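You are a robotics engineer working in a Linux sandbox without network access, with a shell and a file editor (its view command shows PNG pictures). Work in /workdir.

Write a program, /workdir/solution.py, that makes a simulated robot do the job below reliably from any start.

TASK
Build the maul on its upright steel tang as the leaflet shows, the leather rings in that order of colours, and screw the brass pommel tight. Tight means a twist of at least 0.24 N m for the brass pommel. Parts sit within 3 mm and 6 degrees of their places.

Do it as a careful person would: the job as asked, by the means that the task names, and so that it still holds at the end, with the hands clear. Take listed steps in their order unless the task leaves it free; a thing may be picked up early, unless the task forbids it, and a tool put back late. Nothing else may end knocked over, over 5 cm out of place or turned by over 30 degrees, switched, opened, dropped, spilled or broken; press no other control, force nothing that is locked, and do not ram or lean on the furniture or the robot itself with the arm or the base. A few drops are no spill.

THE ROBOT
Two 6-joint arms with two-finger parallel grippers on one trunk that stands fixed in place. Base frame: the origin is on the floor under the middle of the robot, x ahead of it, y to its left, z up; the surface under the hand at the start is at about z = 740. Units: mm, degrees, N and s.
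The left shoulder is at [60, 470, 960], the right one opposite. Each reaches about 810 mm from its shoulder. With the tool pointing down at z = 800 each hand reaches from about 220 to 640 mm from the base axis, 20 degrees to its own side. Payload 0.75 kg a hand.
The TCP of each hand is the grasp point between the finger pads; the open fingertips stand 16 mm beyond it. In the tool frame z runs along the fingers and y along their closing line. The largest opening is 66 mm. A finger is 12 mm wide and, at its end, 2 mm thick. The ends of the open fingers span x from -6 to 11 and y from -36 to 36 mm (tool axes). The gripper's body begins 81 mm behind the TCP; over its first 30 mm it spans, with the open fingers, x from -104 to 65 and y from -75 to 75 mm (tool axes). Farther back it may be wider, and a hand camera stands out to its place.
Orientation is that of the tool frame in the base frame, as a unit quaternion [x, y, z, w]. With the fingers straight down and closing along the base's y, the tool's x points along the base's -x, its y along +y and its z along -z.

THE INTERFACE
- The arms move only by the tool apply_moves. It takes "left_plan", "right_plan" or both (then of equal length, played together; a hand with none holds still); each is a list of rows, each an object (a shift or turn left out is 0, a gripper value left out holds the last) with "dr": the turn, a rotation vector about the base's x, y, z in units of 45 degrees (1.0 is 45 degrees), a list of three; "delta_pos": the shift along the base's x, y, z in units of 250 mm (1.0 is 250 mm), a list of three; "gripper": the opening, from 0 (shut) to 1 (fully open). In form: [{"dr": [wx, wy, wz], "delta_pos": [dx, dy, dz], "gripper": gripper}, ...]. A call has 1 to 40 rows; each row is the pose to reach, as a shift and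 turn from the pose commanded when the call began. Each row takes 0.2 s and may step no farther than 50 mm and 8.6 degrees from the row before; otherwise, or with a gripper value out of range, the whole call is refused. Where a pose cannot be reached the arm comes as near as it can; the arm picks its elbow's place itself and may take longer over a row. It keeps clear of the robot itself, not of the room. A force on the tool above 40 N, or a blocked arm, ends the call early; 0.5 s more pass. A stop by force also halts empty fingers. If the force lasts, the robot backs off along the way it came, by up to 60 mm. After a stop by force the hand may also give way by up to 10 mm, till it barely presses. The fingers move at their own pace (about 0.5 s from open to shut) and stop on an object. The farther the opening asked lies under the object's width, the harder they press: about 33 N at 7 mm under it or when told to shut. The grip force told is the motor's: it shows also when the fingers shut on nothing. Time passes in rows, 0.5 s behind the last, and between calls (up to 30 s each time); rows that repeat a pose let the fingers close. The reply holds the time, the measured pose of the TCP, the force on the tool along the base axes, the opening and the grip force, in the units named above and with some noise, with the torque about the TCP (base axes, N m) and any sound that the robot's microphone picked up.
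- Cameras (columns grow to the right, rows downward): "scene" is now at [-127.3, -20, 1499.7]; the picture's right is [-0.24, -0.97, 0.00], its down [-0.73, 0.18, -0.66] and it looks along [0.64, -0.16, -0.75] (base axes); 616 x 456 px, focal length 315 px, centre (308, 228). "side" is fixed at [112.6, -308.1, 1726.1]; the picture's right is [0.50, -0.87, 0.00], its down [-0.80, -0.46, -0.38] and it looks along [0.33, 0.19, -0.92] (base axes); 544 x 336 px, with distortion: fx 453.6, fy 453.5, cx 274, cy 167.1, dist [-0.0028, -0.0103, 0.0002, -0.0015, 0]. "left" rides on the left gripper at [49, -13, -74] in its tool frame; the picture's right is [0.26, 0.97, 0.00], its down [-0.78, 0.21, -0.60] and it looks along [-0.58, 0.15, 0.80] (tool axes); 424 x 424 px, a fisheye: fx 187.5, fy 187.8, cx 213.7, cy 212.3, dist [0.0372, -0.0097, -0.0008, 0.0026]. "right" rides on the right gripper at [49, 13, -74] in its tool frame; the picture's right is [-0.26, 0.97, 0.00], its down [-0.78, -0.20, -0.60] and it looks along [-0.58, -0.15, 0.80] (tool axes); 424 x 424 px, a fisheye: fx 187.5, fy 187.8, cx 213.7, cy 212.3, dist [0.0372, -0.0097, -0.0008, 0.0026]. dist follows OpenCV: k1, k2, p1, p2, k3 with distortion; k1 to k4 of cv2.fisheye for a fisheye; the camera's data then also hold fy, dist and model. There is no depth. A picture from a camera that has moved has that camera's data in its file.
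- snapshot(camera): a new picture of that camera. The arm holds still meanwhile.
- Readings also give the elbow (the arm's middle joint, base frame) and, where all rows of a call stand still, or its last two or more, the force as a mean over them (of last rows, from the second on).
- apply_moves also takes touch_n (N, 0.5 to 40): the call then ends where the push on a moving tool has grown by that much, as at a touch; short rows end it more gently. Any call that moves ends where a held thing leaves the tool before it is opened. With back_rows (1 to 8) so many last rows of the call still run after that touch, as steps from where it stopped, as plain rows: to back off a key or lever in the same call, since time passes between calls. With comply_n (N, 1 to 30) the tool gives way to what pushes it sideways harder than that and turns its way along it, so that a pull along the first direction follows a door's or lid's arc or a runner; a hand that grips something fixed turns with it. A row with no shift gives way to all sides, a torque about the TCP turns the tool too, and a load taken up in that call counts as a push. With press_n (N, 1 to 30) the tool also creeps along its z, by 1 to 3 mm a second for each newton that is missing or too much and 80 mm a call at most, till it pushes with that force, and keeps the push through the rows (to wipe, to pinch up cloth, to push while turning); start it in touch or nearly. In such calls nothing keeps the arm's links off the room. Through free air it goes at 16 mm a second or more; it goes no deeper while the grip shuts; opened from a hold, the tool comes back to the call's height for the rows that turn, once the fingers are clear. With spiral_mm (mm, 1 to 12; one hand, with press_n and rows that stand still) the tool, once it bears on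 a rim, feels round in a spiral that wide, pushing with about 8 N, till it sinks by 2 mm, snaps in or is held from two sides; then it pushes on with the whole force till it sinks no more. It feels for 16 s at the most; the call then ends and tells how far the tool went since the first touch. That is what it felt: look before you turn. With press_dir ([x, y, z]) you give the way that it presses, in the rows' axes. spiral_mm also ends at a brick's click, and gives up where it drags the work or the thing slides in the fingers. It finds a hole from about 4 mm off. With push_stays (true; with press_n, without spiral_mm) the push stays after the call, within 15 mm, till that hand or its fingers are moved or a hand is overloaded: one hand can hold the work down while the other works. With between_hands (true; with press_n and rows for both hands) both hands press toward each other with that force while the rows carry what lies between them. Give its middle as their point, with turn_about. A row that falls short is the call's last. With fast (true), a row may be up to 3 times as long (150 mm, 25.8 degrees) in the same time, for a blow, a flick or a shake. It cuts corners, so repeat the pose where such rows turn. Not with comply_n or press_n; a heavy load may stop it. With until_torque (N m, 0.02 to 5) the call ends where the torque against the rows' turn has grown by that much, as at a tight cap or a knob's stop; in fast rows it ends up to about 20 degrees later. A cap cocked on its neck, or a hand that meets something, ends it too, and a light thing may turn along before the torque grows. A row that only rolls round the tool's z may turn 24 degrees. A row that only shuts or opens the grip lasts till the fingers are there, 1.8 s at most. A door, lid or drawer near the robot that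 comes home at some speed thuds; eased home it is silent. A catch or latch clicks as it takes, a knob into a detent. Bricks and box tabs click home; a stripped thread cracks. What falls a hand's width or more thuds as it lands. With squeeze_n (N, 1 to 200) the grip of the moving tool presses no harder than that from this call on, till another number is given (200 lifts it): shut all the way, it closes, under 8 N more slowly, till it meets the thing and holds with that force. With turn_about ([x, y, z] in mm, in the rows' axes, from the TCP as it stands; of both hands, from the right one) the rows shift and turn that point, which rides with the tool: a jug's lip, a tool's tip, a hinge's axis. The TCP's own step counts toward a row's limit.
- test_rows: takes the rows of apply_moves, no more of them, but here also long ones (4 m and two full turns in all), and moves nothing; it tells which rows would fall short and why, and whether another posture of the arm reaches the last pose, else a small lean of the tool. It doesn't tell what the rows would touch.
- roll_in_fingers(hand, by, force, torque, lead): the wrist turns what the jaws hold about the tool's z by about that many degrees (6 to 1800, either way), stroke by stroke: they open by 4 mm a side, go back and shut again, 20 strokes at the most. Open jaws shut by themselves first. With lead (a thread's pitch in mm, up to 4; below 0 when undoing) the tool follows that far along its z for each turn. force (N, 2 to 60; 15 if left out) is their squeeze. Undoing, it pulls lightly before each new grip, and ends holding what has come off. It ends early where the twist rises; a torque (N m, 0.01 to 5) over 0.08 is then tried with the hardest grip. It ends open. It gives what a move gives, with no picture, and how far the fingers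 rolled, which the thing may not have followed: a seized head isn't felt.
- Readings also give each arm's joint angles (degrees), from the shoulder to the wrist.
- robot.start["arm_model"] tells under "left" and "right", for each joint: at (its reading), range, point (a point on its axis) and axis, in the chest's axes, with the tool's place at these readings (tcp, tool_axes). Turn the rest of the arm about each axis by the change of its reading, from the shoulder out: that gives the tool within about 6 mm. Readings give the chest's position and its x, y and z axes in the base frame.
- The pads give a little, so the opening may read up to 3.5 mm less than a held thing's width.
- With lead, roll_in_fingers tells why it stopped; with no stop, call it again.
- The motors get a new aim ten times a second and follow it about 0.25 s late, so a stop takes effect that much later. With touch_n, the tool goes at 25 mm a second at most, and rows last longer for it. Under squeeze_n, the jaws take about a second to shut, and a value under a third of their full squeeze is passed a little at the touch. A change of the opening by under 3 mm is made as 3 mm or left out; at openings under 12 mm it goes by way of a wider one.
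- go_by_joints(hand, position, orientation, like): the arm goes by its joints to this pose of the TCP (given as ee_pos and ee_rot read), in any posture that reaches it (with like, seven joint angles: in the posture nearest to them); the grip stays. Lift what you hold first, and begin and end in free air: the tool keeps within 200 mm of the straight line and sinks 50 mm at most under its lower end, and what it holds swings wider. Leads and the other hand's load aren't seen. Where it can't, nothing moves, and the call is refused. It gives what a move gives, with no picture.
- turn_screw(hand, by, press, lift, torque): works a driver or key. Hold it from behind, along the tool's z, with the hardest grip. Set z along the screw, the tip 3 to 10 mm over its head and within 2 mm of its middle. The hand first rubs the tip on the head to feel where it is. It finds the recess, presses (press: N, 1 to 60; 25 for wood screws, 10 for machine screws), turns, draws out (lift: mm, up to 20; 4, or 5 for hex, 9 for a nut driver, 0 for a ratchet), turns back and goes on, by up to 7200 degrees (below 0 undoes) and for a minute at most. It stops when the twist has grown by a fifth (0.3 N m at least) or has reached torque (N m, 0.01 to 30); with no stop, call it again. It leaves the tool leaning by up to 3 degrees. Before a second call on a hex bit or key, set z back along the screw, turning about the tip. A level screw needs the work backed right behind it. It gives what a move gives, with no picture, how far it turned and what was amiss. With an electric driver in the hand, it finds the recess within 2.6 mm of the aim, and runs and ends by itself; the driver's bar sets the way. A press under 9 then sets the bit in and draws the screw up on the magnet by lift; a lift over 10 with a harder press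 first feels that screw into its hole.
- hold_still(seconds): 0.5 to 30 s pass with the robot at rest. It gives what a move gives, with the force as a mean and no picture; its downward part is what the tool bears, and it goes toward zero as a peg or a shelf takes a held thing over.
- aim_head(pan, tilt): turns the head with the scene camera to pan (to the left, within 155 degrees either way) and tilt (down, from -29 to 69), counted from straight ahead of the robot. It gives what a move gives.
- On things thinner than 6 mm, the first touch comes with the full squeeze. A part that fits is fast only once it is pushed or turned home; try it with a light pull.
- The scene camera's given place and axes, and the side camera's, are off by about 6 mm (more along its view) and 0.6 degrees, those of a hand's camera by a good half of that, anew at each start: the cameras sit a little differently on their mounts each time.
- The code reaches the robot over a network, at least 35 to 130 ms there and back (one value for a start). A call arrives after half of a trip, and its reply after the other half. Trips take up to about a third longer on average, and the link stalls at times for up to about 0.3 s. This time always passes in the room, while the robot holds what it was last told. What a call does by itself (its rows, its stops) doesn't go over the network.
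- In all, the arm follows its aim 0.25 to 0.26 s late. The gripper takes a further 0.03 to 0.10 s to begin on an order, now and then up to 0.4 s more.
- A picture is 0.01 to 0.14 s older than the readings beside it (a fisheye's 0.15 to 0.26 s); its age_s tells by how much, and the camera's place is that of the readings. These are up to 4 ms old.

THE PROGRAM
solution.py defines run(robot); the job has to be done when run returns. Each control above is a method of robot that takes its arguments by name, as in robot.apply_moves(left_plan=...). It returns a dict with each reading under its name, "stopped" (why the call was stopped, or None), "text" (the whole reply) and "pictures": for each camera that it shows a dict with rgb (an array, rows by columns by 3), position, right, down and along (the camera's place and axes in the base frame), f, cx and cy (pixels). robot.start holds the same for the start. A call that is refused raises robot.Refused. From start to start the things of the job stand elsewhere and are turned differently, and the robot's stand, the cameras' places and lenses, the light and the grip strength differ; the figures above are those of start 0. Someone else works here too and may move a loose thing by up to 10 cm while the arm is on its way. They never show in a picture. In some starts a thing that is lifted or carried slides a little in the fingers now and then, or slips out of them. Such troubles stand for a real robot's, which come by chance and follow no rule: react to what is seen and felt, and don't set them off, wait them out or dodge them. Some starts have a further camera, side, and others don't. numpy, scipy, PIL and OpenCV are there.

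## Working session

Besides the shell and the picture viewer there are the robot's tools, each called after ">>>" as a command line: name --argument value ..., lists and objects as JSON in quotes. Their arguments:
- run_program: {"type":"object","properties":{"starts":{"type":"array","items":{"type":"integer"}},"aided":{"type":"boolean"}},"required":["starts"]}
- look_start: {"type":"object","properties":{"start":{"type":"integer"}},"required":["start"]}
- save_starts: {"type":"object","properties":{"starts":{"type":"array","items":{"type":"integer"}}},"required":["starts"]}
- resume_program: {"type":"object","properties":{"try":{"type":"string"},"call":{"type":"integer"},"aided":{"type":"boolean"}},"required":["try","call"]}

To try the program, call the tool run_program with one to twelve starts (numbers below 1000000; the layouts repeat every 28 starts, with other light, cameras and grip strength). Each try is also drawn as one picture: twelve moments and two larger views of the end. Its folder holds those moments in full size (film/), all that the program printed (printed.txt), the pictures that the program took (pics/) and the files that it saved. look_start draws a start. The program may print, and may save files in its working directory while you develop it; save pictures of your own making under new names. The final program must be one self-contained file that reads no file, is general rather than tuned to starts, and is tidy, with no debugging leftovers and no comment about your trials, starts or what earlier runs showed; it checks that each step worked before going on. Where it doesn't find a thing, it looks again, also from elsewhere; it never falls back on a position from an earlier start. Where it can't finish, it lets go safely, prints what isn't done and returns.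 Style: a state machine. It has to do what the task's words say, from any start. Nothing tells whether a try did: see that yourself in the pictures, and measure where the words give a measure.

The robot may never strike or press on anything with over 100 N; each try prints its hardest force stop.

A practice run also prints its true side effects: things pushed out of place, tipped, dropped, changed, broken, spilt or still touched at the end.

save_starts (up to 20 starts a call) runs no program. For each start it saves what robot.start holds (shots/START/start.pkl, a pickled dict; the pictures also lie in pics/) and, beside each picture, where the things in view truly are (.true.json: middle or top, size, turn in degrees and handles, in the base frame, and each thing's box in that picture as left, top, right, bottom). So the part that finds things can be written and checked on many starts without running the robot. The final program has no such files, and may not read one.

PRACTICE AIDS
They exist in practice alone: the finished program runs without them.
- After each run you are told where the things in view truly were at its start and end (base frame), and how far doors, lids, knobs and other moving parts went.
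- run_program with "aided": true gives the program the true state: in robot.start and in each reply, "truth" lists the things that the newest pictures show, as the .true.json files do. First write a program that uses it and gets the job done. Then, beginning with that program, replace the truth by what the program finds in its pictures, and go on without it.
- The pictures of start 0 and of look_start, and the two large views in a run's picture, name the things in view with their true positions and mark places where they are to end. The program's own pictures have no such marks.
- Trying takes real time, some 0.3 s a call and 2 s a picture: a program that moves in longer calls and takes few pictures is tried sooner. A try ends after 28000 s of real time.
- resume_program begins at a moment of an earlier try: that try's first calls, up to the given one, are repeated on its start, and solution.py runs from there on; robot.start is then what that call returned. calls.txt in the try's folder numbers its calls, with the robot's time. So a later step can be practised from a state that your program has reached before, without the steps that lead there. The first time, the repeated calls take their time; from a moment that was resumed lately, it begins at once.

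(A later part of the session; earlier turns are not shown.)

```bash
cd /workdir; cat src/d_parts.py
```

```text
# ---------------------------------------------------------------- seeing the parts

# Shades as logarithms relative to the mat's colour: least and most light, redness, blueness, spread.
SHADES = {
    "mat": [(-0.9, 0.3, 0.0, 0.0, 0.06)],
    "table": [(-1.2, -0.45, 0.66, -0.08, 0.06), (-0.6, 0.1, 0.56, 0.04, 0.05)],
    "wood": [(-0.2, 0.45, 0.66, -0.29, 0.07)],
    "black": [(-3.5, -0.7, 0.38, 0.09, 0.11)],
    "brown": [(-1.3, -0.3, 0.86, -0.16, 0.1), (-2.7, -1.3, 1.1, -0.33, 0.15), (-0.4, 0.3, 0.7, 0.03, 0.07)],
    "red": [(-1.6, -0.3, 1.55, 0.15, 0.2), (-2.9, -1.6, 2.2, 0.05, 0.3)],
    "white": [(-0.1, 1.3, 0.42, 0.07, 0.08)],
    "brass": [(-0.3, 0.9, 0.62, -0.72, 0.18), (-1.3, -0.1, 0.45, -1.3, 0.25)],
    "blue": [(-1.8, -0.2, 0.07, 0.62, 0.15)],
    "green": [(-0.9, -0.1, -0.11, -0.15, 0.06)],
}
PART_COLOURS = list(RINGS) + ["brass"]
CELL = 3.0
PLAN_X, PLAN_Y = np.arange(-290, 200, CELL), np.arange(-520, 520, CELL)
SURE, LEAST_SCALE, SWELL, PADS = 0.45, 0.4, 0.25, 0.8


def tones(rgb, reference):
    """Light, redness and blueness of colours, relative to another in the same picture."""
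    logs = np.log((rgb + 3) / (reference + 3))
    return np.stack([logs[..., 1], logs[..., 0] - logs[..., 1], logs[..., 2] - logs[..., 1]], -1)


def likeness(tone, colour):
    light, misfits = tone[..., 0], []
    grain = (0.02 * np.exp(-light)) ** 2
    for darkest, lightest, redness, blueness, spread in SHADES[colour]:
        misfits.append(((tone[..., 1] - redness) ** 2 + (tone[..., 2] - blueness) ** 2) / (spread ** 2 + grain)
                       + (light - np.clip(light, darkest, lightest)) ** 2 / 0.015)
    return 1 / (1 + (np.min(misfits, 0) / 4) ** 2)


def disc_mean(plan, inner, outer):
    span = CELL * np.arange(-int(outer / CELL), int(outer / CELL) + 1)
    radius = np.hypot(span[:, None], span)
    kernel = ((radius >= inner) & (radius <= outer)).astype(np.float32)
    return cv2.filter2D(plan, -1, kernel / kernel.sum(), borderType=cv2.BORDER_CONSTANT)


def plan_of(views, colours, levels, known):
    """Maps of how much of each colour the pictures show on some levels, leaving out known things.

    The maps are weighted by how well each place shows; the last map is that weight.
    """
    plans = np.zeros((len(colours) + 1, len(PLAN_X), len(PLAN_Y)), np.float32)
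    for view in views:
        tone = tones(cv2.GaussianBlur(view.rgb, (0, 0), 0.7), view.mat_colour)
        likes = {colour: likeness(tone, colour) for colour in SHADES}
        total = sum(likes.values()) + 0.02
        free = view.free.copy()
        for thing in known:
            view.hide(thing.surface(10), 2, free)
        for z in levels:
            spots = grid(PLAN_X, PLAN_Y, [z])
            pixels, distance = view.project(spots), length(spots - view.eye)
            weight = view.sample(pixels, free) * (view.focal[0] * max(view.eye[2] - z, 0) / distance ** 2) ** 2
            shares = [view.sample(pixels, (likes[colour] / total).astype(np.float32)) for colour in colours]
            plans += (np.array(shares + [np.ones(len(spots))]) * weight).reshape(plans.shape)
    return plans


def peaks(score, least):
    """The local maxima of a map as (value, spot)."""
    tops = (score > least) & (score == cv2.dilate(score, np.ones((9, 9))))
    return [(score[i, j], np.array([PLAN_X[i], PLAN_Y[j], 0])) for i, j in np.argwhere(tops)]


def spot_head(views, known):
    white, weight = plan_of(views, ["white"], MAT_Z + np.array([5, 20, 35, 50]), known)
    score = disc_mean(white, 0, 25) / (disc_mean(weight, 0, 25) + 0.03)
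    score[(PLAN_X > MAT_HIGH[0] + 15) | (PLAN_X < MAT_LOW[0] - 35)] = 0
    return [(value, spot, HEAD) for value, spot in peaks(score, 0.3)]


def spot_small_parts(views, known):
    *plans, weight = plan_of(views, PART_COLOURS, [MAT_Z + 7], known)
    inner, outer = disc_mean(weight, 0, 14) + 0.003, disc_mean(weight, 26, 34) + 0.003
    found = []
    for colour, plan in zip(PART_COLOURS, plans):
        score = disc_mean(plan, 0, 14) / inner - 1.2 * disc_mean(plan, 26, 34) / outer
        for kind in [RINGS[colour]] if colour in RINGS else [COLLAR, POMMEL]:
            found += [(value, spot, kind) for value, spot in peaks(score, 0.08)]
    return found


def leaning(kind, rim, outward, tilt):
    """A part that rests on the table and leans on the mat's rim."""
    sine, cosine = np.sin(np.radians(tilt)), np.cos(np.radians(tilt))
    z = TABLE_Z + kind.height / 2 * cosine + kind.radius * sine
    beyond = (kind.height / 2 - (z - MAT_Z) * cosine) / sine
    return Part(kind, rim + beyond * outward + z * Z, cosine * Z + sine * outward)


def rests(kind, spot):
    """The ways a part may rest near a spot, each with the covariance of its twist."""
    spot = spot * [1, 1, 0]
    level = MAT_Z if on_mat(spot, -4) else TABLE_Z
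    slack = np.diag(np.square([0.1, 0.1, 0.1, 6, 6, 0.1]))
    ways = [(Part(kind, spot + (level + kind.height / 2) * Z, Z), slack)]
    for outward in (X, Y, -X, -Y):
        beyond = spot @ outward - max(MAT_LOW @ outward[:2], MAT_HIGH @ outward[:2])
        if -8 < beyond < kind.radius + 10 and kind is not HEAD:
            part, steeper = (leaning(kind, spot - beyond * outward, outward, tilt) for tilt in (35, 45))
            along = np.cross(Z, outward)
            freedoms = np.array([np.r_[10 * along, steeper.centre - part.centre], np.r_[0, 0, 0, 6 * along]])
            ways.append((part, freedoms.T @ freedoms + np.diag(np.square([1.5, 1.5, 1.5, 1, 1, 0.6]))))
    for yaw in range(0, 360 if kind is POMMEL else 180, 45):
        ways.append((Part(kind, spot + (level + kind.radius) * Z, heading(yaw)),
                     slack + np.diag([0, 0, 25.0 ** 2, 0, 0, 0])))
    return ways


def silhouette(view, part):
    surface = part.surface()
    pixels = view.project(surface)
    hull = cv2.convexHull(pixels.astype(np.float32), returnPoints=False)[:, 0]
    hull = np.r_[hull, hull[0]]
    along = np.r_[0, np.cumsum(length(np.diff(pixels[hull], axis=0)))]
    at = np.linspace(0, along[-1], int(np.clip(along[-1] / 3, 12, 70)), endpoint=False)

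    def points(where):
        return np.stack([np.interp(where % along[-1], along, c) for c in surface[hull].T], 1)

    return Outline(points(at), unit(points(at + 1) - points(at - 1)), np.tile(part.centre, (len(at), 1)))


def silhouette_edges(view, part, reach):
    """The silhouette's points, the edges near them, their normals, how clear each is, and which show."""
    outline = silhouette(view, part)
    pixels, normal, colours, free = profiles(view, outline, reach + 2.5)
    tone = tones(colours, view.mat_colour)
    like, mat = likeness(tone, part.kind.colour), likeness(tone, "mat")
    change = length(tones(colours[:, 8:-2] + 10, colours[:, 2:-8] + 10) * [0.6, 1, 1])
    inside = np.maximum(like, 0.3 * (1 - mat))
    strength = (change / (change + 0.25) * np.maximum(inside[:, :-10], inside[:, 1:-9])
                * (1 - 0.7 * like[:, 10:] + 0.5 * mat[:, 10:]) * (free[:, :-10] & free[:, 10:]))
    edges = step_place(pixels, normal, colours, strength.argmax(1), 11, 0.5)
    return outline.points, edges, normal, strength.max(1) / 0.25, free[:, free.shape[1] // 2]


def hole_edges(view, part, reach):
    """The same for the rim of the hole, where the picture shows that large enough."""
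    facing = unit(view.eye - part.centre) @ part.axis
    size = HOLE_RADIUS * abs(facing) * view.scale(part.centre)
    along = np.sign(facing) * part.kind.height / 2
    rim = part.circle(HOLE_RADIUS, along, int(np.clip(4 * size, 10, 24)))
    middle = np.tile(part.centre + along * part.axis, (len(rim), 1))
    outline = Outline(rim, unit(np.cross(part.axis, rim - middle)), middle)
    pixels, normal, colours, free = profiles(view, outline, min(reach, round(size)) + 2.5)
    light = np.log(colours.max(-1) + 8)
    strength = light[:, 8:-2] - light[:, 2:-8]
    usable = free.all(1) & (size > 2.2) & (facing < 0 or part.kind is not POMMEL) & (not part.threaded)
    edges = step_place(pixels, normal, colours, strength.argmax(1), 11, 1.0)
    return rim, edges, normal, usable * strength.max(1) / 0.4, usable


def colour_shown(view, part):
    """How much the side of a part that faces the camera looks like its colour."""
    kind, toward = part.kind, unit(view.eye - part.centre)
    wall = part.circle(kind.radius, 0, 24)
    face = part.circle(0.68 * kind.radius, np.sign(toward @ part.axis) * kind.height / 2, 16)
    pixels = view.project(np.vstack([face, wall[unit(wall - part.centre) @ toward > 0.45]]))
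    tone = tones(view.sample(pixels)[view.sample(pixels, view.free) > 0.99], view.mat_colour)
    likes = {colour: likeness(tone, colour).sum() / max(len(tone), 1) for colour in PART_COLOURS + ["mat"]}
    return likes[kind.colour] / max(*likes.values(), 0.3)


def fit_part(views, part, spread, reaches):
    """Fits a part's edges to pictures, searching within each reach in turn.

    spread is the covariance of the part's twist; one more unknown is how much blur swells the outline.
    The result tells how far the pictures bear it out.
    """
    home, unknowns = pose_of(np.eye(3), part.centre), np.zeros(7)
    prior = np.linalg.inv(block_diag(spread, SWELL ** 2))
    for reach in reaches:
        motion = twisted(home, unknowns[:6]) @ inverse(home)
        matches = []
        for view in views:
            span = max(2, round(reach * view.scale(part.centre)))
            points, edges, normal, clear, free = map(np.concatenate, zip(
                *(find(view, part.moved(motion), span) for find in (silhouette_edges, hole_edges))))
            found = clear > 0.25
            matches.append((view, carry(inverse(motion), points[found]) - part.centre, edges[found],
                            normal[found], np.full(found.sum(), span / 4),
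                            np.minimum(clear[found], 1) / max(free.sum(), 0.4 * len(free))))

        def misfits(x):
            poses = twisted(home, x[:, :6])[:, None]
            return [np.sum((view.project(carry(poses, points)) - edges) * normal, -1) + x[:, 6:]
                    for view, points, edges, normal, *_ in matches]

        unknowns, _, _ = refine(lambda x: np.concatenate(misfits(x), -1), unknowns, prior,
                                np.concatenate([match[4] for match in matches]))
    fitted = part.moved(twisted(home, unknowns[:6]) @ inverse(home))
    supports = [np.sum(weights / (1 + (errors / (0.45 + 0.5 * view.scale(part.centre))) ** 4))
                * colour_shown(view, fitted)
                for errors, (view, *_, weights) in zip(misfits(unknowns[None]), matches)]
    fitted.support = np.mean(sorted(supports)[-2:])
    return fitted


def fit_held(view, part, closing):
    """Where a held part is: it can only have slid along the pads, mostly down, or turned between them."""
    along = np.outer(closing, closing)
    spread = block_diag(np.eye(3) + 6.0 ** 2 * along,
                        0.4 ** 2 * np.eye(3) + PADS ** 2 * (np.eye(3) - along) + 2.5 ** 2 * np.outer(Z, Z))
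    best = fit_part([view], part, spread, (2.5, 2, 1.5))
    bar = max(best.support + 0.1, SURE)
    for drop, lean in grid((0, 3, 7), (0, -15, 15)) if best.support < 0.8 else ():
        start = Part(part.kind, part.centre - drop * Z, about(closing, lean) @ part.axis)
        fitted = fit_part([view], start, spread, (4, 2, 1.5))
        if fitted.support > bar:
            best, bar = fitted, fitted.support
    return best if best.support > 0.3 else part


def fit_stacked(view, part):
    return fit_part([view], part, np.diag(np.square([0.3, 0.3, 0.3, 0.7, 0.7, 3])), (4, 2, 1.5))


def best_views(views, point, blockers):
    """Up to three pictures that show a point largest, with nothing in the way."""
    def worth(view):
        sight = point + np.outer(np.linspace(0, 1, 80), view.eye - point)
        around = view.project(point + 10 * heading(np.arange(0, 360, 45)))
        shown = view.sample(around, view.free).mean() > 0.7 and view.eye[2] > point[2] + 15
        return view.scale(point) * (shown and all(thing.distance(sight).min() > 6 for thing in blockers))

    worths = np.array([worth(view) for view in views] + [0])
    return [views[k] for k in np.argsort(-worths)[:3] if worths[k] > max(0.55 * worths.max(), LEAST_SCALE)]


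def recognise(views, kind, spot):
    """The best fit of a part near a spot; the usual ways to rest come first."""
    best = None
    for part, spread in rests(kind, spot):
        unusual = part.axis[2] < 0.5
        if unusual and best.support > 0.62:
            break
        fitted = fit_part(views, part, spread, (16, 12, 7, 4, 2) if kind is HEAD else (7, 4, 2, 1.5))
        fitted.support *= 0.82 if unusual else 1
        if best is None or fitted.support > best.support:
            best = fitted
    return best


def review(views, parts, fixed, card):
    """The list of loose parts, brought up to date by new pictures."""
    def showing(point, others):
        return best_views(views, point, fixed + [p for p in others if p.kind is HEAD])

    kept = []
    for part in parts:
        shown = showing(part.centre, [other for other in parts if other is not part])
        seen = recognise(shown, part.kind, part.centre) if shown and shown[0].scale(part.centre) > 0.6 else part
        if seen.support > min(0.3, 0.75 * part.support):
            kept.append(seen if seen.support > SURE else part)
    for spot_some in (spot_head, spot_small_parts):
        fits = []
        for _, spot, kind in sorted(spot_some(views, fixed + kept), key=lambda found: -found[0])[:45]:
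            spot = spot + (MAT_Z + kind.height / 2) * Z
            shown = showing(spot, kept)
            if shown and card_distance(card, spot) > 0 and all(p.distance(spot) > 8 for p in fixed + kept):
                fits.append(recognise(shown, kind, spot))
        for part in sorted(fits, key=lambda fit: -fit.support):
            if (part.support > SURE and card_distance(card, part.surface()).min() > -3
                    and all(other.distance(part.centre) > 4 for other in fixed + kept)):
                kept.append(part)
    return kept


# ---------------------------------------------------------------- reading the leaflet

CARD_HALF, CARD_HEIGHT, CARD_UP = 210.0, 265.0, unit([134, 0, 265])
CARD_COLUMNS, CARD_PITCH, FIRST_DRAWING = 5, np.array([79.5, -87.0]), np.array([-159.0, 233.0])
RING_STEPS = range(3, 11)
# Printed colours: redness and blueness for their darkness, and an eighth of that darkness.
INKS = {"black": (0.04, -0.03, 0.17), "brown": (0.2, -0.11, 0.18), "red": (0.47, -0.02, 0.22),
        "white": (0.06, -0.2, 0.07), "blue": (-0.3, 0.4, 0.17), "green": (-0.35, -0.15, 0.15)}


def on_card(card, spots):
    """Points on the leaflet's face, given rightward and upward from the middle of its foot."""
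    return carry(card[..., None, :, :], spots[:, :1] * -Y + spots[:, 1:] * CARD_UP)


def card_distance(card, points):
    x, y, z = np.moveaxis(carry(inverse(card), points), -1, 0)
    return np.maximum.reduce([CARD_UP[0] * z - CARD_UP[2] * x, np.abs(y) - CARD_HALF, z - CARD_HEIGHT])


def find_card(view):
    """The pose of the leaflet's foot, by its light rim against the table, or None."""
    rim = np.vstack([grid(np.linspace(10 - CARD_HALF, CARD_HALF - 10, 16), [0]),
                     grid([-CARD_HALF, CARD_HALF], np.linspace(15, 110, 6))])
    inward = np.where(rim[:, 1:] > 0, -np.sign(rim) * [1, 0], [0, 1])
    light = np.log(cv2.GaussianBlur(view.rgb.min(-1), (0, 0), 1) + 20)
    best = np.array([200.0, 0, 0])
    for step, count in ((10, 12), (3, 4), (1, 3)):
        places = best + step * grid(*[range(-count, count + 1)] * 3) * [1, 1.3, 0.25]
        cards = pose_of(about(Z, places[:, 2]), places * [1, 1, 0] + TABLE_Z * Z)
        inner, outer = (view.sample(view.project(on_card(cards, rim + side * (2 + step / 2) * inward)), light)
                        for side in (1, -1))
        contrast = (inner - outer).mean(1)
        best = places[contrast.argmax()]
    return cards[contrast.argmax()] if contrast.max() > 0.25 else None


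def read_ring(views, card, step):
    """The kind of ring that is drawn in a step of the leaflet, if that is clear."""
    middle = FIRST_DRAWING + CARD_PITCH * [step % CARD_COLUMNS, step // CARD_COLUMNS]
    points = on_card(card, middle + grid(range(-32, 33), range(-14, 15)))
    readings = []
    for view in views:
        pixels = view.project(points)
        if view.sample(pixels, view.free).mean() > 0.97 and TANG.distance(
                np.linspace(view.eye, points.mean(0), 100)).min() > 12:
            patch = view.sample(pixels).reshape(65, 29, 3)
            inks = cv2.blur(patch, (9, 17))[20:-20, 4:-4].reshape(-1, 3)
            light, redness, blueness = tones(inks[inks.sum(1).argmin()], np.percentile(patch, 75, (0, 1)))
            if light < -0.2:
                readings.append((-view.scale(points[0]), redness / -light, blueness / -light, -light / 8))
    if readings:
        misfits = length(np.array(list(INKS.values())) - np.median(sorted(readings)[:3], 0)[1:])
        if misfits.min() < 0.75 * np.sort(misfits)[1]:
            return RINGS[list(INKS)[misfits.argmin()]]
    return None
```

```bash
cd /workdir; cat src/e_bench.py
```

```text
# ---------------------------------------------------------------- the workplace

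class Bench:
    """What is known of the workplace, and both arms in it."""

    def __init__(self, robot):
        self.robot = robot
        self.arms = [Arm(robot, side) for side in ("left", "right")]
        self.card = None
        self.loose, self.stack = [], []
        self.random = np.random.default_rng(0)

    @property
    def fixed(self):
        return [TANG, BLOCK] + self.stack

    @property
    def seat(self):
        """The height on which the next part comes to rest."""
        return SEAT_Z + sum(part.kind.height for part in self.stack)

    def other(self, arm):
        return self.arms[arm is self.arms[0]]

    def clearance(self, balls, things):
        """How far each ball stays from the table, the board, the leaflet and some things."""
        centres, radii = balls
        z = centres[..., 2:]
        mat = np.concatenate([np.maximum(centres[..., :2] - MAT_HIGH, MAT_LOW - centres[..., :2]), z - MAT_Z], -1)
        distances = [z[..., 0] - TABLE_Z, card_distance(self.card, centres) - 3, box_distance(mat),
                     box_distance(np.abs(centres) - [BLOCK_HALF, BLOCK_HALF, BLOCK_Z])]
        return np.min(distances + [thing.distance(centres) for thing in things], 0) - radii

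    def route(self, arm, goal, margin=25.0):
        """A clear path of the joints to the goal, through up to two postures on the way."""
        other = self.other(arm)
        others, sizes = other.balls(other.q)

        def survey(q):
            centres, radii = arm.balls(q)
            apart = (length(centres[..., None, :] - others) - sizes).min(-1) - radii - 15
            return centres, np.minimum(apart, self.clearance((centres, radii), self.fixed + self.loose))

        ends, gaps = survey(np.array([arm.q, goal]))
        share = np.linspace(0, 1, 21)[1:, None]
        for stops, spread in ((0, 0), (1, 8), (2, 8), (1, 20), (2, 20), (2, 20), (2, 35), (2, 35)):
            count = 40 if stops else 1
            postures = [np.tile(arm.q, (count, 1))]
            for k in range(stops):
                along = self.random.uniform(k / stops, (k + 1) / stops, (count, 1))
                aside = self.random.normal(size=(count, 6)) * [1, 1, 1, 0.5, 1, 0] - [0, 1.2, 0.3, 0, 0, 0]
                postures.append(np.clip(arm.q + (goal - arm.q) * along + spread * aside, JOINT_LOW, JOINT_HIGH))
            postures.append(np.tile(goal, (count, 1)))
            paths = np.concatenate([a[:, None] + (b - a)[:, None] * share
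                                    for a, b in zip(postures, postures[1:])], 1)
            centres, clearance = survey(paths)
            needed = np.min([gap - 2 + 0.2 * length(centres - end) for end, gap in zip(ends, gaps)], 0)
            clear = np.all(clearance > np.minimum(needed, margin), (1, 2))
            if clear.any():
                effort = length(np.diff(centres[:, :, 0], axis=1)).sum(1)
                return paths[np.argmin(np.where(clear, effort, np.inf))]
        raise Trouble("there is no clear way for the %s arm" % arm.side)

    def park(self, arm):
        if np.abs(arm.q - arm.rest).max() > 5:
            arm.follow(self.route(arm, arm.rest))

    def travel(self, arm, pose):
        """Parks the other arm and takes this one round all obstacles to a pose."""
        self.park(self.other(arm))
        arm.correction = np.zeros(6)
        arm.follow(self.route(arm, arm.joints(pose)))

    def snapshot(self, camera):
        return View(self.robot.snapshot(camera=camera)["pictures"][camera])

    def look(self, arm):
        """A registered picture from the hand, which also corrects where the hand is believed to be."""
        view = self.snapshot(arm.side)
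        view.pose = arm.mount
        for hull in finger_points(FINGER_HULL, arm.opening):
            view.hide(hull, 3 if arm.mount_known else 14)
        hand = arm.model.pose(arm.q)
        twist, information = register(view, hand, arm.mount, arm.model.doubt(arm.q))
        hand = twisted(hand, twist)
        if information.any() and not arm.held:
            arm.model.learn(arm.q, hand, information)
        arm.correction = twist_to(hand, arm.model.pose(arm.q))
        return view

    def review(self, views):
        held = [arm.load for arm in self.arms if arm.held]
        self.loose = review(views, self.loose, self.fixed + held, self.card)

    def look_at_load(self, arm):
        """Looks how the held part sits in the fingers, in case it has slid."""
        view = self.look(arm)
        arm.held = fit_held(view, arm.load, arm.pose[:3, 1]).moved(inverse(arm.pose))
        return view


# ---------------------------------------------------------------- planning

HOVER, TANG_HOVER = 45.0, 22.0
BODY_MIDDLE, BODY_HALF = np.array([-19.5, 0, -131]), np.array([84.5, 75, 50])


@dataclass
class Grasp:
    """A way to take a part; from a direct one it can go on the tang without being laid down."""
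    arm: Arm
    part: Part
    pose: np.ndarray
    direct: bool
    merit: float


def opening_for(kind):
    return min(2 * kind.radius + 14, FULL_OPENING)


def in_hand(kind, tilt):
    """A part in the tool's frame, gripped with the fingers leaning by tilt against its axis."""
    axis = attitude(0, tilt)[2]
    crossing, above_middle = ([3, 0, 2], 19) if kind is HEAD else ([3.5, 0, 12], 8.5 - kind.height / 2)
    return Part(kind, crossing - above_middle * axis, axis)


def upright(held, places, yaws):
    """Poses of the tool that hold a part upright with its middle at given places."""
    ahead = unit(np.cross(Y, held.axis))
    matrix = about(Z, yaws) @ np.array([ahead, np.cross(held.axis, ahead), held.axis])
    return pose_of(matrix, places - rotate(matrix, held.centre))


def raised(pose, height):
    """A pose lifted along the pads, so that the fingers slide past what is between them."""
    closing = pose[..., :3, 1]
    return shifted(pose, height * unit(Z - closing * closing[..., 2:]))


def ease(bench, arm, poses, kind, things):
    """How well the arm takes each series of poses with its fingers open round a part; below 0, not at all."""
    q = arm.joints(poses)
    merit = np.minimum(joint_room(q).min(-1), 15)
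    merit[np.abs(np.diff(q, axis=-2)).max((-1, -2)) > 40] = -1
    reached = merit > 0
    if reached.any():
        gaps = bench.clearance(arm.balls(q[reached], opening_for(kind)), things).min(-2)
        fingers, body = gaps[:, :FINGERS].min(-1) + 2, gaps[:, FINGERS:].min(-1) - 5
        merit[reached] = np.where((fingers > 0) & (body > 0),
                                  merit[reached] + 2 * np.minimum(fingers, 6) + 0.5 * np.minimum(body, 12), -1)
    return merit


def plan_threading(bench, arm, held):
    """The yaw at which the arm best slides a held part down the tang and its merit, or None."""
    lowest = bench.seat + held.kind.height / 2
    shank = held.centre + np.outer(np.linspace(0, TANG_TOP - lowest, 30), held.axis)
    if box_distance(np.abs(shank - BODY_MIDDLE) - BODY_HALF).min() < TANG_RADIUS + 2:
        return None
    aside = np.arange(-80, 81, 8)
    places = np.outer(np.linspace(lowest, TANG_TOP + TANG_HOVER + held.kind.height / 2, 4), Z)
    merits = ease(bench, arm, upright(held, places, arm.bearing + aside[:, None]), held.kind, bench.loose)
    best = np.argmax(np.where(merits > 0, merits - 0.02 * np.abs(aside), -9))
    return (arm.bearing + aside[best], merits[best]) if merits[best] > 0 else None


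def plan_grasp(bench, arm, part, near=None):
    """The arm's best grasp of a part, or None; grasps turned like the pose near are preferred."""
    kind, grasps = part.kind, []
    others = bench.fixed + [other for other in bench.loose if other is not part]
    for axis in [part.axis] if kind is POMMEL else [axis for axis in (part.axis, -part.axis) if axis[2] > -0.5]:
        frame = pose_of(about(unit(np.cross(Z, axis)), angle_between(Z, axis)), part.centre)
        for tilt in range(10, 75, 5):
            held = in_hand(kind, tilt)
            poses = frame @ upright(held, np.zeros(3), np.arange(-180, 180, 6))
            poses = poses[np.abs(poses[:, 2, 1]) < 0.35]
            merits = ease(bench, arm, np.stack([raised(poses, h) for h in (0, 20, HOVER)], 1), kind, others)
            poses, merits = poses[merits > 0], merits[merits > 0]
            if len(poses):
                threading = plan_threading(bench, arm, held)
                merits += (threading[1] if threading else -5) - 0.25 * abs(tilt - 35) - 25 * np.abs(poses[:, 2, 1])
                merits -= 0.02 * np.abs(arm.joints(poses)[:, [3, 5]]).sum(1)
                if near is not None:
                    merits -= 0.5 * length(twist_to(poses, near)[:, :3])
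                grasps.append(Grasp(arm, part, poses[merits.argmax()], bool(threading), merits.max()))
    return max(grasps, key=lambda grasp: grasp.merit, default=None)


def plan_laying(bench, arm):
    """The pose in which the arm lets go of its part on a free spot, from which it can go on the tang."""
    held, kind = arm.held, arm.held.kind
    builder = min(bench.arms, key=lambda one: length(one.base[:2]))
    spots = grid(range(-160, 100, 20), range(-340, 341, 20), [MAT_Z + kind.height / 2])
    gaps = bench.clearance((spots + 10 * Z, kind.radius), []) + kind.radius
    free = np.min([part.distance(spots) for part in bench.loose + [BLOCK]], 0) - kind.radius
    costs = (np.abs(length((spots - builder.base)[:, :2]) - 500) + 0.3 * length(spots - arm.load.centre)
             - 3 * np.minimum(free, 45))
    spots = spots[np.argsort(costs)][((free > 20) & (gaps > 10) & on_mat(spots, kind.radius + 12))[np.argsort(costs)]]
    for lean in (0, 12, -12, 24, -24):
        tipped = Part(kind, held.centre, about(Y, lean) @ held.axis)
        rise = kind.radius * np.sin(np.radians(abs(lean))) * Z
        poses = upright(tipped, (spots + rise)[:, None], np.arange(-180, 180, 15))
        merits = ease(bench, arm, np.stack([raised(poses, h) for h in (0, HOVER)], -3), kind,
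                      bench.fixed + bench.loose)
        for k in np.flatnonzero(merits.max(1) > 18)[:12]:
            grasp = plan_grasp(bench, builder, Part(kind, spots[k], Z))
            if grasp and grasp.direct:
                return poses[k, merits[k].argmax()]
    raise Trouble("there is no spot to lay the %s on" % kind.name)


def plan_strokes(bench, place):
    """The arm, the hold and the two yaws between which the pommel can be turned farthest in one go."""
    plans = []
    for arm in bench.arms:
        yaws = arm.bearing + np.arange(-120, 121, 3)
        for tilt in range(0, 70, 5):
            held = in_hand(POMMEL, tilt)
            poses = upright(held, place + np.outer([-7, 3], Z), yaws[:, None])
            fine = np.r_[False, ease(bench, arm, poses, POMMEL, []) > 17, False]
            runs = np.flatnonzero(fine[1:] != fine[:-1]).reshape(-1, 2)
            plans += [(arm, held, yaws[end - 1], yaws[first]) for first, end in runs if end - first > 4]
    if not plans:
        raise Trouble("no arm can turn the pommel")
    return max(plans, key=lambda plan: plan[2] - plan[3])
```

```bash
cd /workdir; cat src/f_job.py; cat src/dev.py; cat src/x4.py
```

```text
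# ---------------------------------------------------------------- the job

# Places of the left hand's TCP for looking, with yaw and tilt; the right hand's are mirrored.
LOOKOUTS = [(-160, 200, 1030, -20, 5), (-120, 120, 1060, -50, 15), (-100, 260, 980, -60, 10),
            (-200, 260, 920, 0, 10), (-200, 120, 930, -35, 40), (-120, 80, 1020, -30, 50),
            (10, 130, 1010, -25, 55)]
MORE_LOOKOUTS = [(-150, 20, 950, -50, 25), (20, 180, 930, -30, 25), (30, 340, 920, -10, 20),
                 (-120, 440, 930, 0, 0), (90, 480, 950, 0, 20)]
HEAD_AIMS = [(0, 45), (-15, 50), (15, 50), (0, 35), (0, 60)]
# Where a part is tried on the tang's tip, ahead of and beside where the pictures put it.
PROBES = [(0, 0), (0, 0), (-2.5, 0), (2.5, 0), (0, 2.5), (0, -2.5), (-4.5, 1.5), (4.5, -1.5), (-3, -3.5), (3, 3.5)]
PITCH, POMMEL_SINK, TIGHT = 1.25, 5.7, 0.35
MOST_MISHAPS, MOST_GRASPS = 16, 60


class Job:
    """The state machine: each state is a method that returns the next one."""

    def __init__(self, robot):
        self.robot, self.bench = robot, Bench(robot)
        self.scene, self.views, self.steps = None, [], []
        self.arm, self.grasp, self.lost_at = None, None, np.zeros(3)
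        self.mishaps, self.grasps, self.turned, self.tight = 0, 0, 0.0, False

    @property
    def wanted(self):
        return self.steps[len(self.bench.stack)]

    def run(self):
        state = self.make_room
        while state:
            try:
                state = state()
            except (Trouble, self.robot.Refused) as trouble:
                print("%s: %s" % (state.__name__, trouble))
                self.mishaps += 1
                if state == self.finish:
                    break
                state = self.recover if self.mishaps < MOST_MISHAPS else self.finish
        left = [kind.name for kind in self.steps[len(self.bench.stack):]] if self.steps else ["all parts"]
        if self.tight:
            print("Done: the maul is built and its pommel is tight.")
        else:
            print("Not done: %s." % ("putting on " + ", ".join(left) if left else "tightening the pommel"))

    # ---- getting to know the workplace

    def make_room(self):
        for arm in self.bench.arms:
            arm.glide(shifted(arm.pose, max(1080 - arm.pose[2, 3], 5) * Z), 30, free=False)
            arm.follow(np.linspace(arm.q, arm.rest, 20), free=False)
            arm.jump(arm.rest)
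        return self.locate

    def locate(self):
        """Finds the board and the leaflet with the head's camera."""
        for pan, tilt in HEAD_AIMS:
            self.robot.aim_head(pan=pan, tilt=tilt)
            view = self.bench.snapshot("scene")
            board = find_board(view)
            if board is None:
                continue
            register(view, inverse(board) @ view.pose, np.eye(4), np.diag([1.0, 1, 1, 400, 400, 400]))
            self.bench.card = find_card(view)
            if self.bench.card is not None:
                self.scene = view
                for arm in self.bench.arms:
                    arm.model.shoulder = inverse(board) @ arm.model.shoulder
                return self.calibrate
        raise Trouble("the board and the leaflet do not show")

    def look_from(self, arm, lookout):
        """A picture from a lookout, drawn in toward the shoulder as far as need be; None if out of reach."""
        x, y, z, yaw, tilt = lookout
        side = -arm.mirror[0]
        pose = pose_of(attitude(side * yaw, tilt), [x, side * y, z])
        for inward in np.arange(0, 150, 10):
            nearer = shifted(pose, inward * unit((arm.base - pose[:3, 3]) * [1, 1, 0]))
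            q = arm.joints(nearer)
            if q[2] > 35 and joint_room(q) > 0 and self.bench.clearance(arm.balls(q), [TANG]).min() > 30:
                self.bench.travel(arm, nearer)
                return self.bench.look(arm)
        return None

    def calibrate(self):
        """Learns where each hand and its camera truly are, and sees the parts on the way."""
        for arm in self.bench.arms:
            views = []
            for lookout in LOOKOUTS:
                views += filter(None, [self.look_from(arm, lookout)])
                if len(views) >= 3 and not arm.mount_known:
                    arm.place_camera(views)
            self.views += views
        self.bench.review(self.views)
        return self.read_leaflet

    def read_leaflet(self):
        further = [(arm, (x, y, 990, yaw, 65)) for x, y, yaw in ((60, 140, -10), (40, 90, -40))
                   for arm in self.bench.arms]
        while True:
            rings = [read_ring([self.scene] + self.views, self.bench.card, step) for step in RING_STEPS]
            if all(rings):
                self.steps = [HEAD, COLLAR, *rings, POMMEL]
                print("The leaflet's rings:", ", ".join(ring.colour for ring in rings))
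                return self.choose
            if not further:
                raise Trouble("the leaflet cannot be read")
            self.views += filter(None, [self.look_from(*further.pop(0))])

    def search(self):
        """Looks over the table until the wanted part shows, starting near where one was last lost."""
        bench, known = self.bench, list(self.bench.loose)
        for arm in sorted(bench.arms, key=lambda one: length(one.base - self.lost_at)):
            lost_at = self.lost_at[:2] * [1, -arm.mirror[0]]
            views = []
            for lookout in sorted(LOOKOUTS[:5] + MORE_LOOKOUTS, key=lambda place: length(place[:2] - lost_at)):
                views += filter(None, [self.look_from(arm, lookout)])
                bench.review(views[-2:])
                if any(part.kind is self.wanted and not part.among(known) for part in bench.loose):
                    return self.choose
        if any(part.kind is self.wanted for part in bench.loose):
            return self.choose
        raise Trouble("the %s is nowhere to be seen" % self.wanted.name)

    # ---- putting a part on

    def choose(self):
        bench = self.bench
        if len(bench.stack) == len(self.steps):
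            return self.screw
        parts = [part for part in bench.loose if part.kind is self.wanted]
        grasps = list(filter(None, (plan_grasp(bench, arm, part) for part in parts for arm in bench.arms)))
        self.grasps += 1
        if self.grasps > MOST_GRASPS:
            return self.finish
        if not grasps:
            bench.loose = [part for part in bench.loose if part not in parts]
            return self.search
        self.grasp = max(grasps, key=lambda grasp: grasp.merit + 60 * min(grasp.part.support, 0.75))
        self.arm = self.grasp.arm
        return self.approach

    def approach(self):
        """Goes over the chosen part and plans the grasp anew from what shows there."""
        bench, arm, grasp = self.bench, self.arm, self.grasp
        arm.grip(opening_for(self.wanted))
        for _ in range(3):
            bench.travel(arm, raised(grasp.pose, HOVER))
            bench.review([bench.look(arm)])
            self.lost_at = grasp.part.centre
            part = grasp.part.among(bench.loose, 25)
            grasp = part and plan_grasp(bench, arm, part, arm.pose)
            if not grasp:
                return self.choose
            change = twist_to(raised(grasp.pose, HOVER), arm.pose)
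            if length(change[:3]) < 12 and length(change[3:]) < 12:
                self.grasp = grasp
                return self.pick
        raise Trouble("the %s does not keep its place" % self.wanted.name)

    def pick(self):
        bench, arm, grasp, kind = self.bench, self.arm, self.grasp, self.wanted
        arm.glide(raised(grasp.pose, 14))
        view = bench.look(arm)
        part = fit_part([view], grasp.part, np.diag(np.square([0.1, 0.1, 0.1, 1.5, 1.5, 0.2])), (4, 2, 1.5))
        if part.support < 0.2:
            raise Trouble("the %s is not where it was" % kind.name)
        pose = shifted(grasp.pose, part.centre - grasp.part.centre)
        arm.glide(raised(pose, 5), 6)
        arm.settle(pose, 1.2, 0.8, 4)
        arm.grip(0)
        bench.loose.remove(grasp.part)
        held = part.moved(inverse(arm.pose))
        upward = 1 if held.axis @ in_hand(kind, 40).axis > 0 or kind is POMMEL else -1
        arm.held = Part(kind, held.centre * [1, 0, 1], upward * unit(held.axis * [1, 0, 1]))
        arm.check_hold()
        arm.glide(raised(pose, HOVER))
        return self.thread if grasp.direct else self.lay_down

    def lay_down(self):
        """Lays the held part flat on the mat, where it can be taken so as to go on the tang."""
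        bench, arm, kind = self.bench, self.arm, self.arm.held.kind
        bench.look_at_load(arm)
        pose = plan_laying(bench, arm)
        bench.travel(arm, raised(pose, HOVER))
        bench.review([bench.look_at_load(arm)])
        part = arm.held.moved(pose)
        if any(other.distance(part.centre) < kind.radius + 8 for other in bench.loose):
            raise Trouble("the spot for the %s is taken" % kind.name)
        pose = shifted(pose, (MAT_Z - part.surface()[:, 2].min()) * Z)
        arm.glide(shifted(pose, 6 * Z))
        arm.glide(shifted(pose, -1 * Z), 4, free=False)
        bench.loose.append(Part(kind, arm.load.centre * [1, 1, 0] + (MAT_Z + kind.height / 2) * Z, Z))
        arm.release(opening_for(kind))
        arm.glide(raised(pose, HOVER), free=False)
        bench.review([bench.look(arm)])
        return self.choose

    def over_tang(self, bottom, yaw, offset=(0, 0)):
        held = self.arm.held
        return upright(held, about(Z, yaw) @ np.r_[offset, bottom + held.kind.height / 2], yaw)

    def thread(self):
        """Brings the held part over the tang and tries until the tip is in its hole."""
        bench, arm, kind = self.bench, self.arm, self.wanted
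        plan = plan_threading(bench, arm, arm.held)
        if plan:
            bench.travel(arm, self.over_tang(TANG_TOP + TANG_HOVER, plan[0]))
        depth = POMMEL_SINK / 2 if kind is POMMEL else 5
        for probe in PROBES:
            for height in (14, 9):
                if plan:
                    arm.glide(self.over_tang(TANG_TOP + height, plan[0], probe))
                    bench.look_at_load(arm)
                    plan = plan_threading(bench, arm, arm.held) and plan
            if not plan:
                return self.lay_down
            arm.settle(self.over_tang(TANG_TOP + 4, plan[0], probe), 0.7, 2.0, 5)
            for sink in (4, 9, 14):
                arm.glide(self.over_tang(TANG_TOP - sink, plan[0], probe), 3, free=False)
                if arm.load.bottom < TANG_TOP - depth and sink > 4:
                    return self.lower
        arm.glide(self.over_tang(TANG_TOP + TANG_HOVER, plan[0]))
        print("The %s does not go on the tang from this grasp." % kind.name)
        self.mishaps += 1
        return self.lay_down

    def lower(self):
        """Guides the part down the tang to its seat and lets go."""
        arm, kind, seat = self.arm, self.wanted, self.bench.seat
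        if kind is not POMMEL:
            yaw = yaw_of(arm.pose)
            if arm.load.bottom > seat + 20:
                arm.glide(self.over_tang(seat + 12, yaw), 10, free=False)
            for sink in (1, 6, 12):
                if arm.load.bottom > seat + 1.5:
                    arm.glide(self.over_tang(seat - sink, yaw), 4, free=False)
        arm.release(opening_for(kind) + 2)
        arm.withdraw()
        return self.inspect

    def inspect(self):
        """Makes sure that the part sits on the stack."""
        bench, arm, kind = self.bench, self.arm, self.wanted
        bottom = TANG_TOP - POMMEL_SINK if kind is POMMEL else bench.seat
        part = Part(kind, (bottom + kind.height / 2) * Z, Z)
        for aside, tilt in ((None, None), (0, 45), (25, 55), (-25, 55)):
            if tilt:
                pose = upright(in_hand(kind, tilt), part.centre, arm.bearing + aside)
                pose = shifted(pose, -70 * pose[:3, 2])
                if joint_room(arm.joints(pose)) < 0:
                    continue
                bench.travel(arm, pose)
            seen = fit_stacked(bench.look(arm), part)
            if seen.support > 0.35 and length(seen.centre - part.centre) < 4:
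                bench.stack.append(part)
                return self.choose
        print("The %s is not on the tang." % kind.name)
        self.mishaps += 1
        return self.search

    # ---- screwing the pommel

    def screw(self):
        """Turns the pommel clockwise stroke by stroke until it is down and resists twice in a row."""
        bench, pommel = self.bench, self.bench.stack[-1]
        seated = bench.seat - POMMEL.height / 2
        arm, held, first, last = plan_strokes(bench, pommel.centre)
        self.arm = arm

        def swing(start, end, lower=0.0, **options):
            yaws = np.linspace(start, end, int(abs(end - start) / 3) + 2)[1:]
            return arm.follow(arm.joints(upright(held, pommel.centre - lower * Z, yaws)), **options)

        pose = upright(held, pommel.centre, (first + last) / 2)
        arm.grip(opening_for(POMMEL))
        bench.travel(arm, shifted(pose, -50 * pose[:3, 2]))
        bench.look(arm)
        arm.glide(pose)
        bench.look(arm)
        stops, limit = 0, self.turned + 360 * (pommel.centre[2] - seated) / PITCH + 900
        while self.turned < limit:
            swing(yaw_of(arm.pose, (first + last) / 2), first, step=44)
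            arm.settle(upright(held, pommel.centre, first), 1.2, 1.2, 3)
            arm.grip(0)
            if abs(arm.opening - 2 * POMMEL.radius) > 5:
                raise Trouble("the fingers do not close on the pommel")
            resisted = not swing(first, last, 1.5 * (self.turned < 300), step=36, free=False, until_torque=TIGHT)
            turned = first - yaw_of(arm.pose, (first + last) / 2)
            arm.grip(opening_for(POMMEL))
            self.turned += turned
            pommel.centre = max(pommel.centre[2] - PITCH * turned / 360, seated) * Z
            stops = stops + 1 if resisted else 0
            if stops >= 2 and turned < 30:
                arm.withdraw()
                return self.check_pommel
        arm.withdraw()
        raise Trouble("the pommel does not come tight")

    def check_pommel(self):
        pommel = self.bench.stack[-1]
        seated = Part(POMMEL, (self.bench.seat - POMMEL.height / 2) * Z, Z)
        seen = fit_stacked(self.bench.look(self.arm), seated)
        if seen.support > 0.35 and seen.centre[2] > seated.centre[2] + 3:
            pommel.centre = seen.centre[2] * Z
            raise Trouble("the pommel has stuck above its seat")
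        self.tight = True
        return self.finish

    # ---- trouble and the end

    def recover(self):
        """Gets the hand clear after a step has failed, and picks the job up again."""
        arm = self.arm
        if not self.scene:
            return self.locate
        if not self.steps:
            return self.read_leaflet if self.views else self.calibrate
        if arm is None:
            return self.choose
        if arm.held:
            load = arm.load
            at_tang = length(load.centre[:2]) < 15
            if arm.holds():
                if at_tang and load.bottom < TANG_TOP - 5:
                    return self.lower
                arm.glide(shifted(arm.pose, 20 * Z), free=False)
                return self.lay_down
            self.lost_at = load.centre
            arm.release(opening_for(load.kind))
            arm.withdraw()
            return self.inspect if at_tang else self.search
        arm.grip(max(arm.opening, opening_for(POMMEL)))
        arm.withdraw()
        self.bench.review([self.bench.look(arm)])
        return self.choose

    def finish(self):
        """Sets down anything that is still held and parks both arms."""
        arm = self.arm
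        if arm and arm.held:
            if arm.holds() and arm.load.bottom > MAT_Z + 5:
                arm.glide(shifted(arm.pose, (MAT_Z - arm.load.bottom) * Z), free=False, touch_n=12)
            arm.release(FULL_OPENING)
            arm.withdraw()
        if self.scene:
            for arm in self.bench.arms:
                self.bench.park(arm)
        return None


def run(robot):
    Job(robot).run()


# ================= development harness =================
import pickle, time, traceback, sys
np.set_printoptions(precision=1, suppress=True, linewidth=220)
LOG = []; TRACE = []; P = None; CAP = [1e9]
def note(tag, **kw): LOG.append(('note', tag, kw))
def say(*a): TRACE.append(' '.join(('%.2f' % x if isinstance(x, (float, np.floating)) else str(x)) for x in a))
class Proxy:
    def __init__(s, robot):
        s._r = robot; s.start = robot.start; s.Refused = robot.Refused; s.truth = robot.start.get('truth'); s.n = 0; s.t = 0; s.last = None
        s.tang = s.truth and np.array([t['centre'] for t in s.truth if t['name'] == 'maul tang'][0]) * [1, 1, 0]
    def __getattr__(s, name):
        def call(**kw):
            if s.t > CAP[0]: raise SystemError('time cap')
            r = getattr(s._r, name)(**kw); s.n += 1
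            if r.get('truth'): s.truth = r['truth']
            small = {k: v for k, v in r.items() if k != 'pictures'}
            small['pictures'] = {c: {k: (cv2.imencode('.png', v)[1] if k == 'rgb' else v) for k, v in p.items()} for c, p in (r.get('pictures') or {}).items()}
            LOG.append((name, kw, small))
            if name != 'snapshot':
                s.t = r.get('time', s.t); s.last = r
                extra = [l for l in r['text'].split('\n') if l and not l.startswith(('left', 'right', 'time', 'chest', 'head'))]
                if extra or r.get('stopped'): say('   >> call', s.n, name, r.get('stopped'), extra)
            return r
        return call
def true_near(part):
    if not P.truth: return None
    L = [t for t in P.truth if part.kind.name.split()[-1] in t['name']]
    if not L: return None
    t = min(L, key=lambda t: length(np.array(t['centre']) - P.tang - part.centre)); return np.array(t['centre']) - P.tang, t['tilt'], t['yaw']
def desc(p):
    t = true_near(p)
    return '%s %s %.0f s%.2f' % (p.kind.name, p.centre, angle_between(p.axis, Z), p.support) + (' err %s tilt %s' % (p.centre - t[0], t[1]) if t else '')
def spy(cls, name, after):
    f = getattr(cls, name)
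    def g(*a, **k):
        r = f(*a, **k); after(r, *a, **k); return r
    g.__name__ = name
    setattr(cls, name, g)
ME = sys.modules[__name__] if __name__ in sys.modules else None
def spy_fn(name, after):
    f = globals()[name]
    def g(*a, **k):
        r = f(*a, **k); after(r, *a, **k); return r
    globals()[name] = g
INFO = [None]
spy_fn('register', lambda r, *a: INFO.__setitem__(0, r[1]))
spy_fn('fit_held', lambda r, v, p, c: (say('   held', desc(r), 'change', r.centre - p.centre), note('held', part=(p.kind.name, p.centre, p.axis), closing=c)))
spy_fn('fit_stacked', lambda r, v, p: (say('   stacked', desc(r)), note('stacked', part=(p.kind.name, p.centre, p.axis))))
def wrench(a): return '%s %s' % (np.array(P.last[a.side + '_force']), P.last[a.side + '_wrist_torque'])
def pommel_truth(): return [(np.array(t['centre']) - P.tang, t['tilt'], t['yaw']) for t in P.truth or [] if 'pommel' in t['name']]
def _follow(r, s, path, step=30, free=True, **k):
    goal = twisted(s.model.pose(path[-1]), s.correction)
    note('follow', side=s.side, goal=path[-1], aim=s.aim.copy(), q=s.q.copy(), held=s.held and s.held.kind.name, free=free)
    if 'until_torque' in k: say('     stroke', r, 'yaw', int(yaw_of(s.pose)), 'off', twist_to(s.pose, goal), wrench(s), 'w', s.opening, pommel_truth())
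    if not free and s.held: say('     c', s.load.centre - s.held.kind.height / 2 * Z, 'off', twist_to(s.pose, goal)[3:], np.array(P.last[s.side + '_force']))
spy(Arm, 'follow', _follow)
spy(Arm, 'place_camera', lambda r, s, v: say('   mount', s.side, s.mount_known, s.mount[:3, 3]))
spy(Bench, 'look', lambda v, s, arm: (note('look', side=arm.side, q=arm.q.copy(), pose=v.pose.copy(), mount=arm.mount.copy(), info=INFO[0], corr=arm.correction.copy(), opening=arm.opening, held=arm.held and arm.held.kind.name), INFO[0].any() or say('   unregistered', P.n)))
def _review(r, views, parts, fixed, card):
    for p in r:
        if not p.among(parts): say('   +', desc(p))
    for p in parts:
        if not p.among(r): say('   -', desc(p))
spy_fn('review', _review)
def _state(name):
    f = getattr(Job, name)
    def g(s):
        say('%s [call %d, %.0f s]' % (name, P.n, P.t), *((s.arm.side, desc(s.grasp.part), 'direct' if s.grasp.direct else 'relay', 'merit', s.grasp.merit, 'yaw', int(yaw_of(s.grasp.pose)), 'tilt', int(angle_between(s.grasp.pose[:3, 2], -Z))) if name in ('approach', 'pick') else ()))
        note('state', name=name)
        try: r = f(s)
        except Exception as e: say('   !!', repr(e)); raise
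        if name == 'locate': note('scene', pose=s.scene.pose, card=s.bench.card)
        if name == 'pick': say('   width', s.arm.opening, 'held', s.arm.held.centre)
        return r
    g.__name__ = name; setattr(Job, name, g)
for _n in 'make_room locate calibrate read_leaflet search choose approach pick lay_down thread lower inspect screw check_pommel recover finish'.split(): _state(_n)
_run = run
def run(robot):
    global P
    P = Proxy(robot); t = time.process_time(); del LOG[:], TRACE[:]
    try: _run(P)
    except SystemError: print('time cap')
    except Exception: print(traceback.format_exc()[-900:])
    finally:
        print('calls', P.n, 'time %.0f cpu %.0f' % (P.t, time.process_time() - t))
        pickle.dump((robot.start, LOG), open('log.pkl', 'wb')); open('trace.txt', 'w').write('\n'.join(TRACE) + '\n')
_devrun = run
def run(robot):
    n = which(robot); print('layout', n)
    if n not in (0, 19, 2, 5, 18, 13):
        CAP[0] = 500
        return _devrun(robot)
    rl = Job.read_leaflet
    def read_leaflet(s):
        rl(s); b = s.bench
        for k in s.steps[:-1]: b.stack.append(Part(k, (b.seat + k.height / 2) * Z, Z))
        return s.choose
    Job.read_leaflet = read_leaflet
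    if n == 19:
        def screw(s):
            b = s.bench; pm = b.stack[-1]; arm = s.arm = b.arms[1]
            pose = upright(in_hand(POMMEL, 0), pm.centre, arm.bearing)
            arm.grip(opening_for(POMMEL)); b.travel(arm, shifted(pose, 40 * Z)); b.look(arm); arm.glide(pose); b.look(arm); arm.settle(pose, 1, 1, 3)
            for _ in range(4):
                r = s.robot.roll_in_fingers(hand='right', by=1800, force=15, torque=0.3, lead=1.25); arm.read(r); say('roll', P.t, pommel_truth(), wrench(arm))
                if pommel_truth()[0][0][2] < 951.6: break
            pm.centre = 951 * Z; arm.aim = arm.q.copy(); arm.grip(opening_for(POMMEL)); arm.glide(shifted(pose, 40 * Z), free=False); arm.jump(arm.q)
            return s.check_pommel
        Job.screw = screw
    fin = Job.finish
    def finish(s):
        b = s.bench
        if len(b.stack) == 11:
            c = 951 * Z; arm, held, first, last = plan_strokes(b, c); mid = (first + last) / 2
            at = lambda y: upright(held, c, mid + y)
            arm.grip(opening_for(POMMEL)); b.travel(arm, shifted(at(0), -50 * at(0)[:3, 2])); b.look(arm); arm.glide(at(0)); b.look(arm)
            def sweep(tag, ys):
                for y in ys:
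                    arm.glide(at(y), free=False); say('  ', tag, y, 'at', yaw_of(arm.pose, mid) - mid, 'off', twist_to(arm.pose, at(y))[3:], wrench(arm), arm.opening, pommel_truth())
            sweep('open', (-12, -6, -3)); arm.grip(0)
            sweep('undo', (-1, 1, 3, 5, 8, 12, 18, 26))
            sweep('do', (22, 16, 10, 6, 3, 0, -3, -6, -10, -15, -22, -30))
            arm.grip(opening_for(POMMEL)); sweep('open', (-15, 10, 0, -6)); arm.withdraw()
        return fin(s)
    Job.finish = finish
    _devrun(robot)
```

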